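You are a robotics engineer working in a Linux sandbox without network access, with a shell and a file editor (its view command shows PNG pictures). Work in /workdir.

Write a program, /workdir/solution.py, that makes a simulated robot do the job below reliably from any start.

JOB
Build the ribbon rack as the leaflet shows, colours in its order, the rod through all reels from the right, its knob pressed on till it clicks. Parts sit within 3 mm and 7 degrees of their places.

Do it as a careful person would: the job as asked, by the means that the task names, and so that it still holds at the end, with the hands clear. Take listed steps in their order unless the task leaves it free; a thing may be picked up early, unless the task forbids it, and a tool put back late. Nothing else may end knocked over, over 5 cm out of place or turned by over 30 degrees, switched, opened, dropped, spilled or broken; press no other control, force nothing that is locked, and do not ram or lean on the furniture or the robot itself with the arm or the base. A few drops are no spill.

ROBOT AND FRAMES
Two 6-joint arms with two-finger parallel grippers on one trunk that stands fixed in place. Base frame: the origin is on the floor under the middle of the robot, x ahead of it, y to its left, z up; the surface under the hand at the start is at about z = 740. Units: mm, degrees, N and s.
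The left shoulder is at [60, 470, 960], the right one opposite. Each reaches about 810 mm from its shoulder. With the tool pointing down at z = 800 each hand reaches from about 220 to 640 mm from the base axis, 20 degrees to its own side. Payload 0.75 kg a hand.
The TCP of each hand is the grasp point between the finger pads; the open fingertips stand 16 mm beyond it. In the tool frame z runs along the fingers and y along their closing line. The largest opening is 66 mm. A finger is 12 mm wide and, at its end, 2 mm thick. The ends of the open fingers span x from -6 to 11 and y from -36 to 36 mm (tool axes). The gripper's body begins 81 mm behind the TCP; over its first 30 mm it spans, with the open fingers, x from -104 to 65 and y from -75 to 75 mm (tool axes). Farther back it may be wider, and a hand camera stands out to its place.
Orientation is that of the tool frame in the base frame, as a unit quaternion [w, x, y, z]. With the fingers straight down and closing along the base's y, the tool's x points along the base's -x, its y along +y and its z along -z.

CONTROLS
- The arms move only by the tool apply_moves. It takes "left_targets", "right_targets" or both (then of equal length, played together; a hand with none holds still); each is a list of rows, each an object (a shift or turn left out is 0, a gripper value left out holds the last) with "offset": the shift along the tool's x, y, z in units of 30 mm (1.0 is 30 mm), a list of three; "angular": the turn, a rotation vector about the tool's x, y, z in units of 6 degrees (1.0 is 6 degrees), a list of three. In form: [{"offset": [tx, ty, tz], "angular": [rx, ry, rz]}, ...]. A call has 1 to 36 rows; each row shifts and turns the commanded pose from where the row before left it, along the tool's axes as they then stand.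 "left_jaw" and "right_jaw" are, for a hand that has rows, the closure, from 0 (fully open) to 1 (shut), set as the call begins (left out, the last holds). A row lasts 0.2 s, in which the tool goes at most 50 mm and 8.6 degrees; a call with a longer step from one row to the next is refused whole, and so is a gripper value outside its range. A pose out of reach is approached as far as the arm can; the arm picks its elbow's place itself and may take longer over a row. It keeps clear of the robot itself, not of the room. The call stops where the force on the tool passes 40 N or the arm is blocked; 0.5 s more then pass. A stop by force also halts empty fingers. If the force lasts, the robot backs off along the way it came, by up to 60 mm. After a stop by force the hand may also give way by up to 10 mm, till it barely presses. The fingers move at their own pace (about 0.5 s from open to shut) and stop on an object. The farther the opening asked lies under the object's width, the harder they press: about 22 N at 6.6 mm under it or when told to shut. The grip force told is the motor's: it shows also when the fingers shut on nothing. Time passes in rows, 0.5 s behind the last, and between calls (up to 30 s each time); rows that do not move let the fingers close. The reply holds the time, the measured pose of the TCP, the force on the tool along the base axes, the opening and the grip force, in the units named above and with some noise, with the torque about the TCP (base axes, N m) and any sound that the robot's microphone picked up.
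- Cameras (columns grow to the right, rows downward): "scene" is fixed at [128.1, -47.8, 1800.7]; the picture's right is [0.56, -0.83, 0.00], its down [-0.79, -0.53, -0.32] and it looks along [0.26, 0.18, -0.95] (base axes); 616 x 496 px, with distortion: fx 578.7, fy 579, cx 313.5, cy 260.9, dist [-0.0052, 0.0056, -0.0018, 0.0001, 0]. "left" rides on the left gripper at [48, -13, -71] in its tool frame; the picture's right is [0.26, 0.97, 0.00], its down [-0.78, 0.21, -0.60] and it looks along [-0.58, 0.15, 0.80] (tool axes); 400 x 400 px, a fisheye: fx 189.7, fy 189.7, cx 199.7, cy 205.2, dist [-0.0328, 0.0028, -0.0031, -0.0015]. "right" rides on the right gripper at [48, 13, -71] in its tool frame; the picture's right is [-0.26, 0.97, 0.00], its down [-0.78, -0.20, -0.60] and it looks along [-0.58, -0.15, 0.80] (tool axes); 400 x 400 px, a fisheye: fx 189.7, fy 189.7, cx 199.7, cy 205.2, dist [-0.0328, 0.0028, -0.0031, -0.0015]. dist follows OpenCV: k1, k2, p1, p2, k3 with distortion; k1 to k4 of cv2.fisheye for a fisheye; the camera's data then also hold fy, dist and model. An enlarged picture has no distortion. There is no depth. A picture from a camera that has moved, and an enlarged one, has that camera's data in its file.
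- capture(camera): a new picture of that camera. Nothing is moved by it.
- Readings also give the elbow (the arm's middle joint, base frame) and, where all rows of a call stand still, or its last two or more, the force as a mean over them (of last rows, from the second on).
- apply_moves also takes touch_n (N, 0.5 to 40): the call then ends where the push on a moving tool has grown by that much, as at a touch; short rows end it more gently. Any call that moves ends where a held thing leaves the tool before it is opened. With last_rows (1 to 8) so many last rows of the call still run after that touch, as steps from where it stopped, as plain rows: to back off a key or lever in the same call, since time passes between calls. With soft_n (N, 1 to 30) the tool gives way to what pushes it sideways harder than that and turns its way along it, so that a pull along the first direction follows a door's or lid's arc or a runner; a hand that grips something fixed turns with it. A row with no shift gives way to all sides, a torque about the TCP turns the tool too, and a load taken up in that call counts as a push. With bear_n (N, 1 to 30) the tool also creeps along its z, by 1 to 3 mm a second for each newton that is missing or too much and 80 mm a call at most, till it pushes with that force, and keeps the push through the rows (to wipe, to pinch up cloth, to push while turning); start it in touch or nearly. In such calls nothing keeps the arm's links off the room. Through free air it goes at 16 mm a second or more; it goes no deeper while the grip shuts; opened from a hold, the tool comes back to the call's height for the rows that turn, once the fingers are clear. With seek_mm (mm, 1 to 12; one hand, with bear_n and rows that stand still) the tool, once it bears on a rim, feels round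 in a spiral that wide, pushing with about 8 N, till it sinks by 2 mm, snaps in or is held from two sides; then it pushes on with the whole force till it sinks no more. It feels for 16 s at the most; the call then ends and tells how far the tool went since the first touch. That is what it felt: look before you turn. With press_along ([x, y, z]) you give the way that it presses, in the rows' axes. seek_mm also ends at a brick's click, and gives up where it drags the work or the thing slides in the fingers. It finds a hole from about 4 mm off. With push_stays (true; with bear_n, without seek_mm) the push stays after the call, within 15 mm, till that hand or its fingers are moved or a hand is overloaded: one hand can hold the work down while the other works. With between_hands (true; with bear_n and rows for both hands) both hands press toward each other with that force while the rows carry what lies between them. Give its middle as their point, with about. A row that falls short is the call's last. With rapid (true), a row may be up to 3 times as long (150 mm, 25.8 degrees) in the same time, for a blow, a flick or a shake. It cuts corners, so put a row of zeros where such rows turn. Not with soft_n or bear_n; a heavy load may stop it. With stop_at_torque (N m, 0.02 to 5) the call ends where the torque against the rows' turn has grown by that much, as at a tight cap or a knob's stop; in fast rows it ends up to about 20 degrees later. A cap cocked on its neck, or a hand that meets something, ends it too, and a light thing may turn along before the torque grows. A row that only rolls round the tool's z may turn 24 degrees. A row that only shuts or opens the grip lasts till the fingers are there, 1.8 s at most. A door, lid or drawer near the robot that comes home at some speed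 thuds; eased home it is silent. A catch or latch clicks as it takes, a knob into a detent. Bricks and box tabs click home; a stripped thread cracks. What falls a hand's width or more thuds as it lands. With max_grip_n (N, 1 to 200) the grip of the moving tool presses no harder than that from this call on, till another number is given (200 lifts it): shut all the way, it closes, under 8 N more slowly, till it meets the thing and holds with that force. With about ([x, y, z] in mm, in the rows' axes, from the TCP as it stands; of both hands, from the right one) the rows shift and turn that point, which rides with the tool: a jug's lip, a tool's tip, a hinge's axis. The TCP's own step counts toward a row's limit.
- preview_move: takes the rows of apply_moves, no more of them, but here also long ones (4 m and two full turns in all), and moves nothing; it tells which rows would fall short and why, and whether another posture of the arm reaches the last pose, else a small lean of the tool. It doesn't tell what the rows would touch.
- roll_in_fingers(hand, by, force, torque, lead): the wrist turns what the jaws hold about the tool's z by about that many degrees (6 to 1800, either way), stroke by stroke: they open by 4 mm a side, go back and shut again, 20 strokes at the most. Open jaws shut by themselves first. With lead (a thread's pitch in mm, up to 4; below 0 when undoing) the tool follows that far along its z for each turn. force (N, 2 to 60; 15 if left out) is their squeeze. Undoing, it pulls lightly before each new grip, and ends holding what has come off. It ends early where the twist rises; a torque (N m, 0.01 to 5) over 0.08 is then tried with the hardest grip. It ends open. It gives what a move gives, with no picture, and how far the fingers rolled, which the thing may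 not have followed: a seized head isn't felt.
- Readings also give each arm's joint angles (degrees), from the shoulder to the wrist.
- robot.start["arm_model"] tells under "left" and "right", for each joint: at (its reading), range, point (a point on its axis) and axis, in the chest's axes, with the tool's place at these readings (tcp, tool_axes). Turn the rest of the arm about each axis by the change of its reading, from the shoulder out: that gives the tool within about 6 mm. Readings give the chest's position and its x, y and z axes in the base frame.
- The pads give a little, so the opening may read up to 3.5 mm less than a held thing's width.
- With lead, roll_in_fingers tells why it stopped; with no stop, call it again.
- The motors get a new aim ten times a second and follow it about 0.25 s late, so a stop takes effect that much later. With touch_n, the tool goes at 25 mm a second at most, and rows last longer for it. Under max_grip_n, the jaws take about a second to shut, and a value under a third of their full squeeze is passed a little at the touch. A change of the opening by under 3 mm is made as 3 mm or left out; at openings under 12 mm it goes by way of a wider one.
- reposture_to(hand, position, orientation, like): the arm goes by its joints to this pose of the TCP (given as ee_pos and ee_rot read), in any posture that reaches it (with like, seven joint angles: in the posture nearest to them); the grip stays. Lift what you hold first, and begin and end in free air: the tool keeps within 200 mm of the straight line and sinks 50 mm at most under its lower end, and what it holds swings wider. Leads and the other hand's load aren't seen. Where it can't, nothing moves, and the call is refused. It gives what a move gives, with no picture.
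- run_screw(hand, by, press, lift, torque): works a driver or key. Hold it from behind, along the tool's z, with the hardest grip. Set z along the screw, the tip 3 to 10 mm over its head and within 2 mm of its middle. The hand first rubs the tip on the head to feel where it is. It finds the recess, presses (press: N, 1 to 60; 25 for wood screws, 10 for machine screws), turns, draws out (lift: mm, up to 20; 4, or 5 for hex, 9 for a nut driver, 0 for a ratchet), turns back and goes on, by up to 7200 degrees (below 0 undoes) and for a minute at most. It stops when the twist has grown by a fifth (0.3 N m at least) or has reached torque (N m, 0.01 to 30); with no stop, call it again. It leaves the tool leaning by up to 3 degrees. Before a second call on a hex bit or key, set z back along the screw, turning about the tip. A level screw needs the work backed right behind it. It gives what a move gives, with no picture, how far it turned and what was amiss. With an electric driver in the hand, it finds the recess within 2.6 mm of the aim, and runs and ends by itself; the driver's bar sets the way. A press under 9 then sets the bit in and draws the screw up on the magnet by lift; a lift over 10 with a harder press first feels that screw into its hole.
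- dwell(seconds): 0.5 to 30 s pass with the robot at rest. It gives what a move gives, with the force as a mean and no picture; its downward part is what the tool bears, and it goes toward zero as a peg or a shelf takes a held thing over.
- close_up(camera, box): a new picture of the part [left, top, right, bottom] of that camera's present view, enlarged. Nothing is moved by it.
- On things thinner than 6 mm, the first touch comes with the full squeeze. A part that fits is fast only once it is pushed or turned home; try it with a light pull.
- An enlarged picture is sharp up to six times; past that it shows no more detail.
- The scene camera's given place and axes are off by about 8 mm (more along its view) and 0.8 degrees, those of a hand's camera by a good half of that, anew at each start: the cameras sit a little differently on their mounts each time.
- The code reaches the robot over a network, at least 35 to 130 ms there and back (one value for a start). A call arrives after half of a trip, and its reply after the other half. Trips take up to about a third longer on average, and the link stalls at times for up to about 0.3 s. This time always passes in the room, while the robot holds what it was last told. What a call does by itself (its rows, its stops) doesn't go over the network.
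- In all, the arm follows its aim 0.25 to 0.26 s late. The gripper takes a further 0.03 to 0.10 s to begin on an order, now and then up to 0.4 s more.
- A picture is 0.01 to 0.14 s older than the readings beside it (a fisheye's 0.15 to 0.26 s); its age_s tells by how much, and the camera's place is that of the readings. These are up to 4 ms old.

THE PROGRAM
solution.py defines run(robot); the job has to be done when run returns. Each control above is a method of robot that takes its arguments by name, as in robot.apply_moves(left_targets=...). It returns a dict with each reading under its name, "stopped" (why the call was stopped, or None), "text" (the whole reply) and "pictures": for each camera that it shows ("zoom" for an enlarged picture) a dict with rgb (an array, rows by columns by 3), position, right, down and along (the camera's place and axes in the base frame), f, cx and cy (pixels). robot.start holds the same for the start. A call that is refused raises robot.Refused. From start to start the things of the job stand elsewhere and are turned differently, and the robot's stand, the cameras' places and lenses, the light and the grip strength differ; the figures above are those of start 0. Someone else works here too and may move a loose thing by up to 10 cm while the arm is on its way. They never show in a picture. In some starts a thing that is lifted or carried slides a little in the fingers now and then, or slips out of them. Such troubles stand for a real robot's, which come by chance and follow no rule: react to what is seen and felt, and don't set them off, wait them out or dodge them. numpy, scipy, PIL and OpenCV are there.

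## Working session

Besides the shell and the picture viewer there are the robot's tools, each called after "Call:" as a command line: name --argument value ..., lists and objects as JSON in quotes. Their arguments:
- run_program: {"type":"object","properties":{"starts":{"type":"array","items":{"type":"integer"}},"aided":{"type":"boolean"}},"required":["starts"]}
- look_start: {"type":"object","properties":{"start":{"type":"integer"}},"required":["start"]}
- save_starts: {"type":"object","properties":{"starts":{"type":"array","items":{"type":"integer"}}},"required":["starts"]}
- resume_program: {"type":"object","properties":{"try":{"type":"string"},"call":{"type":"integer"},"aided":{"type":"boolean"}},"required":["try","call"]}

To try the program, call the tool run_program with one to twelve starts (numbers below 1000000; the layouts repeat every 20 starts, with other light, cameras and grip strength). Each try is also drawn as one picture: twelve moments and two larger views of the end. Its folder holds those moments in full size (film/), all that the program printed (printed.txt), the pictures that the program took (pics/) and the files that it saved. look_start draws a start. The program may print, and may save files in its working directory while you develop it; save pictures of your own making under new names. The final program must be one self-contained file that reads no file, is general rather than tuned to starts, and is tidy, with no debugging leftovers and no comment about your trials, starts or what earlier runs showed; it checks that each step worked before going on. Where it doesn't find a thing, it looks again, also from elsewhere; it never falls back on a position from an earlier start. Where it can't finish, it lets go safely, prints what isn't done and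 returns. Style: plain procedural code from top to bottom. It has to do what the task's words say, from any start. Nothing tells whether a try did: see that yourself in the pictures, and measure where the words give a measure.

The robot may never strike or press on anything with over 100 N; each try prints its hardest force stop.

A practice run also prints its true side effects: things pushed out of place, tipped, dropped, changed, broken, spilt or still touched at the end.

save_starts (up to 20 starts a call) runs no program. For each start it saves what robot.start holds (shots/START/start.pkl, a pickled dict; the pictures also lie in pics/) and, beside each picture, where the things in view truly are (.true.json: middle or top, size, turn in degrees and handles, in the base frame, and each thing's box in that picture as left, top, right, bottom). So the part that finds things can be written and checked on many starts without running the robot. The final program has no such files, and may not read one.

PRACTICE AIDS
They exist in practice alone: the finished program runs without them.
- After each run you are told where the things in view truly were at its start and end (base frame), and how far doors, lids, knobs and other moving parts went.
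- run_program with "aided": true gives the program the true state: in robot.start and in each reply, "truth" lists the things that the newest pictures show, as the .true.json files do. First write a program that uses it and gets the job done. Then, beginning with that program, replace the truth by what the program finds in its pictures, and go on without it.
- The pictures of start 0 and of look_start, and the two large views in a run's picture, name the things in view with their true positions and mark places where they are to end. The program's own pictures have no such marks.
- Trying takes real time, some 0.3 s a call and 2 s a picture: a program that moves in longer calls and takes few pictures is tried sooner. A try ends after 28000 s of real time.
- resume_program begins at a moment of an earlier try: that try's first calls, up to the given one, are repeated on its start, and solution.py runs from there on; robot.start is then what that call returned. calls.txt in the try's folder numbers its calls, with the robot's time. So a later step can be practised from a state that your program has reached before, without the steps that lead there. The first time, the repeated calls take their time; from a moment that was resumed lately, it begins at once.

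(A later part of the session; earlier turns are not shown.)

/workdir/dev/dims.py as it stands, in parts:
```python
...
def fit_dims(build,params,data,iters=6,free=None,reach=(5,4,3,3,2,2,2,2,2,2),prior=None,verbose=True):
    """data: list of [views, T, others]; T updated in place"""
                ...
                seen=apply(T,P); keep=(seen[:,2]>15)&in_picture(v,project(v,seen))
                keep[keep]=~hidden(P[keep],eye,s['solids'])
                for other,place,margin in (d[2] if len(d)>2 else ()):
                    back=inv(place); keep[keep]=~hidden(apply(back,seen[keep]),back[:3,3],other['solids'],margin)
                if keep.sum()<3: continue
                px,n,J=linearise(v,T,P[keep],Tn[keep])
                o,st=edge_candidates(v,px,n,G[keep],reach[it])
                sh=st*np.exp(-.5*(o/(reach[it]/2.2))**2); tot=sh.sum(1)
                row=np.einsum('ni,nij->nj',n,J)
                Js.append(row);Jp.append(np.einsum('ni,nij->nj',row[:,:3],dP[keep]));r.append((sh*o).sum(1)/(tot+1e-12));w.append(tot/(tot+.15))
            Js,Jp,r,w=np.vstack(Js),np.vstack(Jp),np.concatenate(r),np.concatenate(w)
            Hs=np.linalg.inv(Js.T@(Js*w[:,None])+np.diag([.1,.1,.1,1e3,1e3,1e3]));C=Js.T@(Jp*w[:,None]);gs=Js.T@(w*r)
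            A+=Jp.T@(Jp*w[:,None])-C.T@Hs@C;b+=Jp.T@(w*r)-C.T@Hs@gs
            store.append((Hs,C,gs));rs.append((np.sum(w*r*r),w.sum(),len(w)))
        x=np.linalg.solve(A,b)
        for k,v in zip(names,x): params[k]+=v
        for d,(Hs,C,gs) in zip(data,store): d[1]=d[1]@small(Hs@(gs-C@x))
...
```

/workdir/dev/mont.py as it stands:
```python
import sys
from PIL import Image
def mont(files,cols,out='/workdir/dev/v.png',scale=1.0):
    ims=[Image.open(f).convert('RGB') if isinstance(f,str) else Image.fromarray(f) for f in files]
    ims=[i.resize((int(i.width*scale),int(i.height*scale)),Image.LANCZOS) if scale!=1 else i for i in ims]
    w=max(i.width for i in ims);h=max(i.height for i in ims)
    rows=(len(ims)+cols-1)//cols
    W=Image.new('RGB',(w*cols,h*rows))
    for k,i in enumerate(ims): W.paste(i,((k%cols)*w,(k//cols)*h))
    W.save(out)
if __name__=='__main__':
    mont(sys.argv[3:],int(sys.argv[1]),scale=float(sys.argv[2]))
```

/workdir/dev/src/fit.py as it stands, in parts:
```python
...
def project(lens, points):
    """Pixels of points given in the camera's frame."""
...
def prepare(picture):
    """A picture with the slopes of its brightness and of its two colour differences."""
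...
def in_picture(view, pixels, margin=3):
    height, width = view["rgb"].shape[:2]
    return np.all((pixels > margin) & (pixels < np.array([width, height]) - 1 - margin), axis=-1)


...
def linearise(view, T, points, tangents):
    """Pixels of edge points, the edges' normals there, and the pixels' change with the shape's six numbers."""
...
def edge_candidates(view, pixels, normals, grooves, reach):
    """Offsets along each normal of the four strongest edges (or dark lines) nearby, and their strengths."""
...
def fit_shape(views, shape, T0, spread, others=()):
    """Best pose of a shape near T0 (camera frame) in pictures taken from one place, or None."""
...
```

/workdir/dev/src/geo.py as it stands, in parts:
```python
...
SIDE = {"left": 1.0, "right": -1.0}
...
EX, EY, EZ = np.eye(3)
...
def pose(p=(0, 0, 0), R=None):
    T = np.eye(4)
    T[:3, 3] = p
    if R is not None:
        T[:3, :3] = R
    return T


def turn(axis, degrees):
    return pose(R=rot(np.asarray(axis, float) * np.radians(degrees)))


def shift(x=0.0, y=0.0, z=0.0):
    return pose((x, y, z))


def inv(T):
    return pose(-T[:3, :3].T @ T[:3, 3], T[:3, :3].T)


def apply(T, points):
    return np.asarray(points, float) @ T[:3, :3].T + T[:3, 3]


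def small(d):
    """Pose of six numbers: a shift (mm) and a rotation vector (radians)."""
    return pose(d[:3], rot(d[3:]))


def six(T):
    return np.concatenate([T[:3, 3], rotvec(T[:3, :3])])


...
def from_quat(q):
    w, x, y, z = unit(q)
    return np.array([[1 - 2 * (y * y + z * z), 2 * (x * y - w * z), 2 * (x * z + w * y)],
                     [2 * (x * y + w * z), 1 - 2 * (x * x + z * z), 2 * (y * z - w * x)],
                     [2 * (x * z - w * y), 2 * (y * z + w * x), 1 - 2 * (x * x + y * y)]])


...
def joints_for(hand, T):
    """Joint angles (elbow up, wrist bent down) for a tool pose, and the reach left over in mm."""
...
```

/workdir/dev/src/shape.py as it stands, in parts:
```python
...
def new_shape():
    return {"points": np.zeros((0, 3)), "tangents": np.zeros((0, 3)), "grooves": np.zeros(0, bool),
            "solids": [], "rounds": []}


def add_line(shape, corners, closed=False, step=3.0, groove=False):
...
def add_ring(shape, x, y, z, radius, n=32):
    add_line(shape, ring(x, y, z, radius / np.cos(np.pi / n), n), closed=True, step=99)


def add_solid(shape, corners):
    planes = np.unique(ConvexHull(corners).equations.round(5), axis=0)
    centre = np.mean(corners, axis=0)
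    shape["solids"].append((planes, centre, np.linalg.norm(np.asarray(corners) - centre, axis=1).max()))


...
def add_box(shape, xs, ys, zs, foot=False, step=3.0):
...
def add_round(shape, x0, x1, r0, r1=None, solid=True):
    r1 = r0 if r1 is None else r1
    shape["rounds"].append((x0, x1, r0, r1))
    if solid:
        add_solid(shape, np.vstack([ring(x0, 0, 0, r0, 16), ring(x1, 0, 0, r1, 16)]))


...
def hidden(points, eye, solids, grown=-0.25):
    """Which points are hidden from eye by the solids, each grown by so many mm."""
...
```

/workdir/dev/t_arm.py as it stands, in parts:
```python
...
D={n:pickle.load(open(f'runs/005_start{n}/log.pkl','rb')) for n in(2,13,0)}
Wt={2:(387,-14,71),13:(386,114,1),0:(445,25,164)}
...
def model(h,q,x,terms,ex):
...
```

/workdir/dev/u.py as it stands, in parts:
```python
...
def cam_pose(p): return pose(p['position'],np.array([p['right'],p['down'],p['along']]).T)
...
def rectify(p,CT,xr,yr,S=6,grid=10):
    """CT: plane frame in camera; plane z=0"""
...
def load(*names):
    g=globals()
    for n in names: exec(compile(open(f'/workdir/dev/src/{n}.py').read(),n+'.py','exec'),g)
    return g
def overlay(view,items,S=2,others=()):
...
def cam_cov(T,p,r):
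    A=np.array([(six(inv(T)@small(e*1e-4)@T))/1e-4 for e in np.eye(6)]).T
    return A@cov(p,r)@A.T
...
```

```bash
cd /workdir && cat > dev/t_fing.py <<'EOF'
from t_arm import *
# calibrated mounts
cams=[]
terms=['off']
for n in D:
  W=shift(*Wt[n][:2],739.4)@turn(EZ,Wt[n][2]); st=D[n]['start']
  for h in SIDE:
    rows=[];views=[]
    for nn,i,hh,f in res:
        if nn==n and hh==h and f['match']>.42:
            l=D[n]['log'][i];r=l['r']
            T=pose(r[h+'_ee_pos'],from_quat(r[h+'_ee_rot']));q=joints_for(h,T)[0]
            rows.append((q,inv(T)@cam_pose(l['pics'][0]),f['pose'])); views.append((prepare(l['pics'][0]),r[h+'_grip_width']))
    def F(x):
        o=[six(inv(W@shift(x[6],x[7])@turn(EZ,x[8]))@model(h,q,x[9:],terms,0)@M@small(x[:6]*SC)@CT)/SC for q,M,CT in rows]
        return np.r_[(np.array(o)/[.5,.5,.5,.25,.25,.25]).ravel(),x[:6]/[3,3,3,.3,.3,.3],x[6:9]/.3,x[9:]/3]
    x=least_squares(F,np.zeros(15),loss='soft_l1').x
    M=rows[0][1]@small(x[:6]*SC)
    cams.append(dict(M=M,views=views[::2],sig=np.r_[.7,.7,.7,.2,.2,.2]))
P3=pickle.load(open('runs/007_start3/log.pkl','rb'))
r=P3[0][0]; M=inv(pose(r['left_ee_pos'],from_quat(r['left_ee_rot'])))@cam_pose(P3[0][1])
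cams.append(dict(M=M@small(np.array([2.55,4.32,11.31,0,-.4,0])*SC),views=[(prepare(p[k]),p[0]['left_grip_width']) for p in P3[:4] for k in (1,2)],sig=np.r_[5,5,5,.4,.4,.4]))
pickle.dump(cams,open('dev/cams.pkl','wb'))
EOF
python3 dev/t_fing.py; cat > dev/t_fing2.py <<'EOF'
from u import *
SC=np.r_[1,1,1,np.radians([1,1,1])]
cams=pickle.load(open('dev/cams.pkl','rb'))
def fingers(width,ax,bx,ay,tz,th,kx,ky,koy,rx,ry,px,py,pz,wx,vx):
    s=new_shape()
    for k in(-1,1):
        f=lambda x,y,z:np.array([x,k*(width/2+y),z])
        A,B,AO,BO=f(ax,ay,tz),f(bx,ay,tz),f(ax,ay+th,tz),f(bx,ay+th,tz)
        K,KO,R,RO=f(kx,ky,-40),f(kx,koy,-40),f(rx,ry,-40),f(rx,koy,-40)
        add_solid(s,[A,B,AO,BO,K,KO,R,RO])
        for a,b,n in((A,B,6),(A,K,16),(B,R,16),(AO,KO,16),(A,AO,1)):
            for t in (np.arange(n)+.5)/n: add_line(s,[a+(b-a)*(t-.01),a+(b-a)*(t+.01)])
    return s
P=dict(ax=5,bx=-4.5,ay=.3,tz=16,th=2,kx=19,ky=4.2,koy=20,rx=-24,ry=6.5,px=0,py=0,pz=0,wx=0,vx=0)
names='ax bx ay tz th kx ky koy rx ry'.split()
for c in cams: c['d']=np.zeros(6)
for reach in (14,10,7,5,3,3,2):
    n=len(names);N=n+6*len(cams);A=np.zeros((N,N));b=np.zeros(N);A[:n,:n]+=np.eye(n)*.3;rs=[]
    cache={}
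    for ci,c in enumerate(cams):
        sl=slice(n+6*ci,n+6*ci+6); A[sl,sl]+=np.diag(1/(c['sig']*SC)**2); b[sl]-=c['d']/(c['sig']*SC)**2
        T=inv(small(c['d'])@c['M'])
        for v,w in c['views']:
            w=round(w) if w>65 else w
            if w not in cache: 
                s=fingers(w,**P);cache[w]=(s,np.stack([(fingers(w,**dict(P,**{k:P[k]+1e-3}))['points']-s['points'])*1e3 for k in names],2))
            s,dP=cache[w]
            keep=in_picture(v,project(v,apply(T,s['points'])))&~hidden(s['points'],inv(T)[:3,3],s['solids'])
            if keep.sum()<3: continue
            px,nn,J=linearise(v,T,s['points'][keep],s['tangents'][keep])
            o,st=edge_candidates(v,px,nn,s['grooves'][keep],reach)
            sh=st**3*np.exp(-.5*(o/(reach/2.))**2);tot=sh.sum(1);row=np.einsum('ni,nij->nj',nn,J)
            Jf=np.zeros((len(row),N));Jf[:,:n]=np.einsum('ni,nij->nj',row[:,:3],dP[keep]);Jf[:,sl]=-row
            wt=tot/(tot+.15)/5;r=(sh*o).sum(1)/(tot+1e-12)
            A+=Jf.T@(Jf*wt[:,None]);b+=Jf.T@(wt*r);rs.append((np.sum(wt*r*r),wt.sum()))
    x=np.linalg.solve(A,b);rs=np.sum(rs,0)
    for k,v in zip(names,x):P[k]+=v
    for ci,c in enumerate(cams): c['d']+=x[n+6*ci:n+6*ci+6]
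print(np.sqrt(rs[0]/rs[1]),{k:round(float(P[k]),2) for k in names})
for c in cams: print(c['d']/SC,(small(c['d'])@c['M'])[:3,3])
mont([overlay(v,[(fingers(w,**P),inv(small(c['d'])@c['M']))],1) for c,i in[(cams[0],0),(cams[1],2),(cams[6],0),(cams[6],4)] for v,w in [c['views'][i]]],4)
EOF
python3 dev/t_fing2.py
```

```text
0.6995393149344225 {'ax': 8.45, 'bx': -1.95, 'ay': 0.18, 'tz': 16.14, 'th': 0.89, 'kx': 18.75, 'ky': 6.11, 'koy': 28.2, 'rx': -21.63, 'ry': 5.52}
[-0.19  0.4  -0.25  0.16  0.06 -0.13] [ 45.52 -12.14 -69.3 ]
[-0.4  -0.41  0.45 -0.14  0.03  0.05] [ 51.03   8.71 -73.03]
[ 0.22  0.97  0.15  0.06  0.01 -0.09] [ 47.49 -15.33 -73.94]
[ 0.21 -0.53 -0.26 -0.07 -0.08  0.07] [ 49.22  12.44 -71.18]
[-0.25 -1.92 -0.46 -0.03  0.01  0.09] [ 48.24 -12.17 -72.86]
[ 0.32 -0.05  0.23  0.02 -0.01 -0.03] [ 51.13  12.8  -78.25]
[ 3.23 -0.11  0.7  -0.46 -0.2  -0.52] [ 43.12  -8.68 -64.02]
```

View /workdir/dev/v.png

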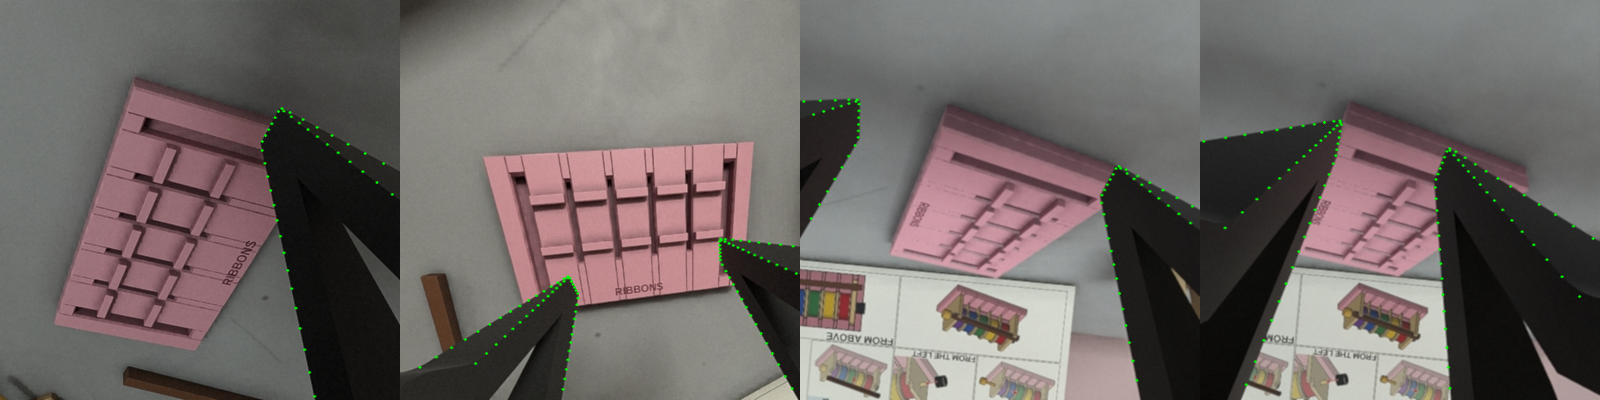

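```bash
cd /workdir
cat > dev/t_pl.py <<'EOF'
from dims import *
L=pickle.load(open('runs/004_start15/log.pkl','rb'))['log']
def merge(s,t,T):
    s['points']=np.vstack([s['points'],apply(T,t['points'])]);s['tangents']=np.vstack([s['tangents'],t['tangents']@T[:3,:3].T]);s['grooves']=np.r_[s['grooves'],t['grooves']]
    for pl,c,r in t['solids']:
        n=pl[:,:3]@T[:3,:3].T; s['solids'].append((np.c_[n,pl[:,3]-n@T[:3,3]],apply(T,c),r))
def plate(half,outl,pieces,hy,hz,hr):
    s=new_shape();o=np.array(outl,float)
    for x in(-half,half):
        add_line(s,np.c_[np.full(len(o),x),o],True,3.01); add_ring(s,x,hy,hz,hr,12)
    for idx in pieces: add_solid(s,[[x,*p] for x in(-half,half) for p in idx])
    return s
def end(et,ew,eh,n0,n1,nz,hornz,c1,c2,hy,hz,hr,**k):
    o=[(-ew,0),(ew,0),(ew,eh-c2),(ew-c1,eh),(n1,eh),(n1,nz),(n0,nz),(n0,hornz),(-ew,hornz)]
    s=plate(et,o,[[o[1],o[2],o[3],o[4],(n1,0)],[o[0],(n1,0),o[5],(-ew,nz)],[(-ew,0),(n0,0),o[7],o[8]]],hy,hz,hr)
    for y,z in o: add_line(s,[[-et,y,z],[et,y,z]])
    return s
def div(dt,dw,dh,dr,dz,dhr,**k):
    a=np.linspace(0,np.pi,17)
    o=[(-dw,0),(dw,0)]+[(dw*np.cos(t),dh-dr+dr*np.sin(t)) for t in a]
    return plate(dt,o,[o],0,dz,dhr)
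def stand(sl,sw,sh,se,sd,dy,**k):
    s=new_shape()
    add_box(s,(-sl,sl),(-sw,sw),(0,6),True,3.01)
    xs=[-100,-60,-20,20,60,100]
    e=[-sl]+[v for x in xs for w in [se if abs(x)==100 else sd] for v in(x-w,x+w)]+[sl]
    for a,b in zip(e[::2],e[1::2]): add_box(s,(a,b),(-sw,sw),(6,sh),step=3.01)
    E,Dv=end(**k),div(**k)
    for x in xs: merge(s,E if abs(x)==100 else Dv,shift(x,0 if abs(x)==100 else dy,6))
    return s
P=dict(sl=120,sw=40,sh=19.5,se=5,sd=2.7,dy=0,et=4.5,ew=46,eh=76,n0=-38,n1=-25,nz=63,hornz=76,c1=6,c2=6,hy=10,hz=43,hr=4.6,dt=2,dw=30,dh=73,dr=30,dz=43,dhr=5)
W=shift(519,351,740)@turn(EZ,-82)
S=stand(**P);data=[]
for i in (2,3,9,10,11,12,13):
    p=L[i]['pics'][-1];v=prepare(p);T0=inv(cam_pose(p))@W
    f=fit_shape([v],S,T0,cam_cov(T0,*((6,.6) if i<5 else (5,1.8))));print(i,f['match'],f['odd']);data.append([[v],f['pose']])
fit_dims(stand,P,data,iters=9,free=[k for k in P if k not in('ew',)],reach=(12,9,7,6,5,4,3,3,3))
S=stand(**P)
mont([overlay(d[0][0],[(S,d[1])],1.25) for d in data[2:6]]+[rectify(data[3][0][0],data[3][1]@shift(-104.5,0,6)@pose(R=np.array([EY,EZ,EX]).T),(-50,50),(-5,85),5),rectify(data[6][0][0],data[6][1]@shift(18,0,6)@pose(R=np.array([EY,EZ,EX]).T),(-50,50),(-5,85),5)],3)
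EOF
python3 dev/t_pl.py
```

```text
2 0.44996552573582593 2.4298719269806655
3 0.48319706842653504 2.201664415684313
9 0.4827456181274483 22.157622602762178
10 0.47038360476763375 20.85076377402461
11 0.40874403505540896 15.729634727147104
12 0.57440421572064 8.819255459135686
13 0.5567932689364363 19.545859783979747
rms 0.546 w 0.78 {'sl': 120.13, 'sw': 40.15, 'sh': 17.89, 'se': 5.12, 'sd': 2.85, 'dy': -0.02, 'et': 4.48, 'ew': 46.0, 'eh': 75.83, 'n0': -39.06, 'n1': -25.52, 'nz': 63.89, 'hornz': 75.89, 'c1': 5.42, 'c2': 12.03, 'hy': 9.92, 'hz': 44.62, 'hr': 4.79, 'dt': 1.95, 'dw': 29.87, 'dh': 73.13, 'dr': 23.68, 'dz': 44.25, 'dhr': 4.92}
```

View /workdir/dev/v.png

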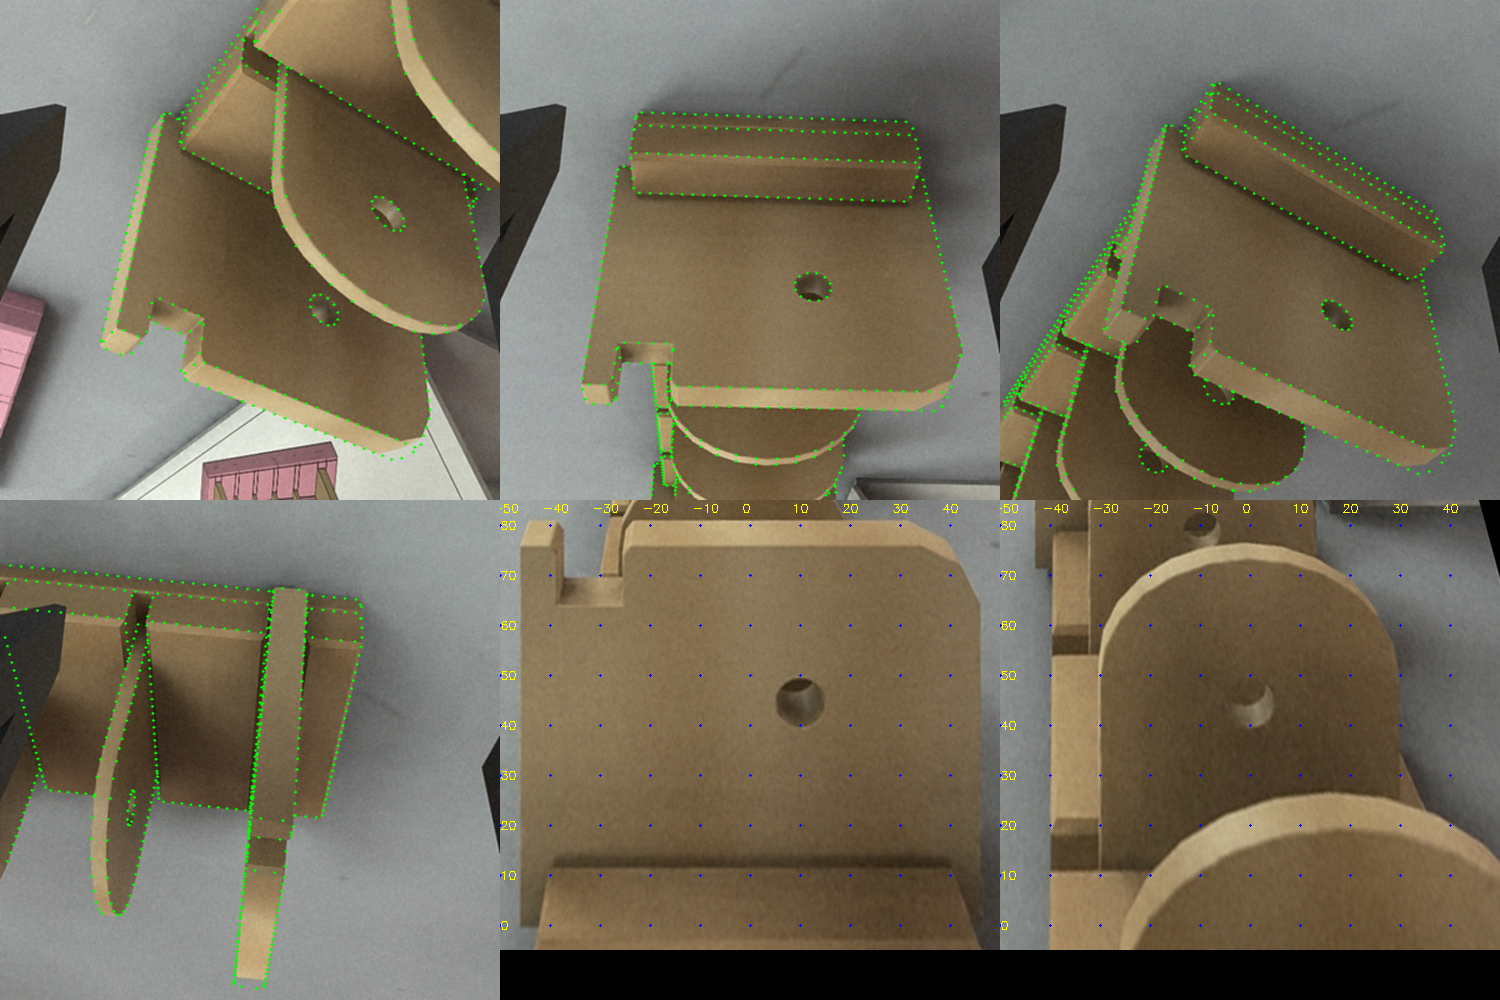

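```bash
cd /workdir && cat > dev/t_rr.py <<'EOF'
from dims import *
exec(open('dev/t_pl.py').read().split('def plate')[0])
def reel(fr,hw,ft,rr,l1,l0,bore,**k):
    s=new_shape()
    for k in(-1,1):
        add_round(s,k*(hw-ft),k*hw,fr)
        for x,r,n in((hw,fr,48),(hw-ft,fr,48),(hw,l1,32),(hw,l0,16),(hw,bore,12)): add_ring(s,k*x,0,0,r,n)
    add_round(s,-hw+ft,hw-ft,rr)
    return s
def cradle(cl,cw,cz,rl,r0,r1,rz,**k):
    s=new_shape();add_box(s,(-cl,cl),(-cw,cw),(0,cz),True,3.01)
    for k in(-1,1): add_box(s,(-rl,rl),sorted((k*r0,k*r1)),(cz,rz),step=3.01)
    return s
def both(pitch,hz,**k):
    s=cradle(**k);R=reel(**k)
    for i in range(-2,3): merge(s,R,shift(i*pitch,0,hz))
    return s
P=dict(fr=29,hw=12,ft=2,rr=27.5,l1=20,l0=10,bore=6,cl=135,cw=30,cz=6,rl=130,r0=15,r1=22,rz=14,pitch=54,hz=38)
W=shift(320,371,740)@turn(EZ,-106)
S=both(**P);data=[]
for i in (4,14,15,16):
    p=L[i]['pics'][-1];v=prepare(p);T0=inv(cam_pose(p))@W
    f=fit_shape([v],S,T0,cam_cov(T0,*((6,.6) if i<5 else (5,1.8))));print(i,f['match'],f['odd']);data.append([[v],f['pose']])
fit_dims(both,P,data,iters=9,free=[k for k in P if k not in('fr',)],reach=(12,9,7,6,5,4,3,3,3))
S=both(**P);ims=[overlay(d[0][0],[(S,d[1])],1) for d in data[:3]]
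def rod(r,hr,hl,ln,cl,tr,ch,**k):
    s=new_shape()
    add_round(s,-ln+cl,0,r);add_round(s,-ln,-ln+cl,tr,r);add_round(s,0,hl-ch,hr)
    for x,rr,n in((-ln,tr,6),(0,hr,24),(hl-ch,hr,24),(hl,hr-ch,24),(0,r,10)): add_ring(s,x,0,0,rr,n)
    return s
def rest(ax,ay,az,bx,bw,b0,b1,bz,ry,rz,rx,**k):
    s=new_shape();add_box(s,(-ax,ax),(-ay,ay),(0,az),True,3.01)
    for q in(-1,1): add_box(s,(q*bx-bw,q*bx+bw),(b0,b1),(az,bz),step=3.01)
    merge(s,rod(**k),shift(rx,ry,rz));return s
Q=dict(r=4,hr=12,hl=18,ln=184,cl=6,tr=1.5,ch=1.5,ax=60,ay=55,az=4,bx=52,bw=5,b0=-55,b1=55,bz=16,ry=30,rz=20,rx=69)
W=shift(312,-280,740)@turn(EZ,-65);S=rest(**Q);data=[]
for ii in ((5,6,7),(17,)):
    ps=[p for i in ii for p in L[i]['pics'] if 'model' not in p];v=[prepare(p) for p in ps];T0=inv(cam_pose(ps[0]))@W
    f=fit_shape(v[:1],S,T0,cam_cov(T0,*((6,.6) if ii[0]==5 else (5,1.8))));print(i,f['match'],f['odd']);data.append([v,f['pose']])
fit_dims(rest,Q,data,iters=10,free=[k for k in Q if k not in('ax',)],reach=(20,15,12,9,7,6,5,4,3,3))
S=rest(**Q);ims+=[overlay(v,[(S,d[1])],1) for d in data for v in d[0]][:3]
mont(ims,3)
EOF
python3 dev/t_rr.py
```

```text
4 0.5114540774653673 1.3373595621993868
14 0.5058513739975019 19.735411645731766
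15 0.47255941725416556 12.465898405126206
16 0.5075155977604638 19.22822519896735
rms 0.638 w 0.74 {'fr': 29.0, 'hw': 12.0, 'ft': 1.71, 'rr': 27.5, 'l1': 20.86, 'l0': 11.0, 'bore': 6.35, 'cl': 133.61, 'cw': 30.02, 'cz': 7.32, 'rl': 129.02, 'r0': 15.02, 'r1': 22.85, 'rz': 14.32, 'pitch': 54.03, 'hz': 40.43}
16 0.43712703326538493 2.838296842548367
16 0.4652153130629695 33.505670263673466
rms 0.672 w 0.75 {'r': 4.09, 'hr': 10.99, 'hl': 17.86, 'ln': 183.89, 'cl': 6.0, 'tr': 0.0, 'ch': 0.12, 'ax': 60.0, 'ay': 54.99, 'az': 0.01, 'bx': 50.15, 'bw': 5.12, 'b0': -54.84, 'b1': 54.7, 'bz': 11.39, 'ry': 30.21, 'rz': 15.97, 'rx': 69.81}
```

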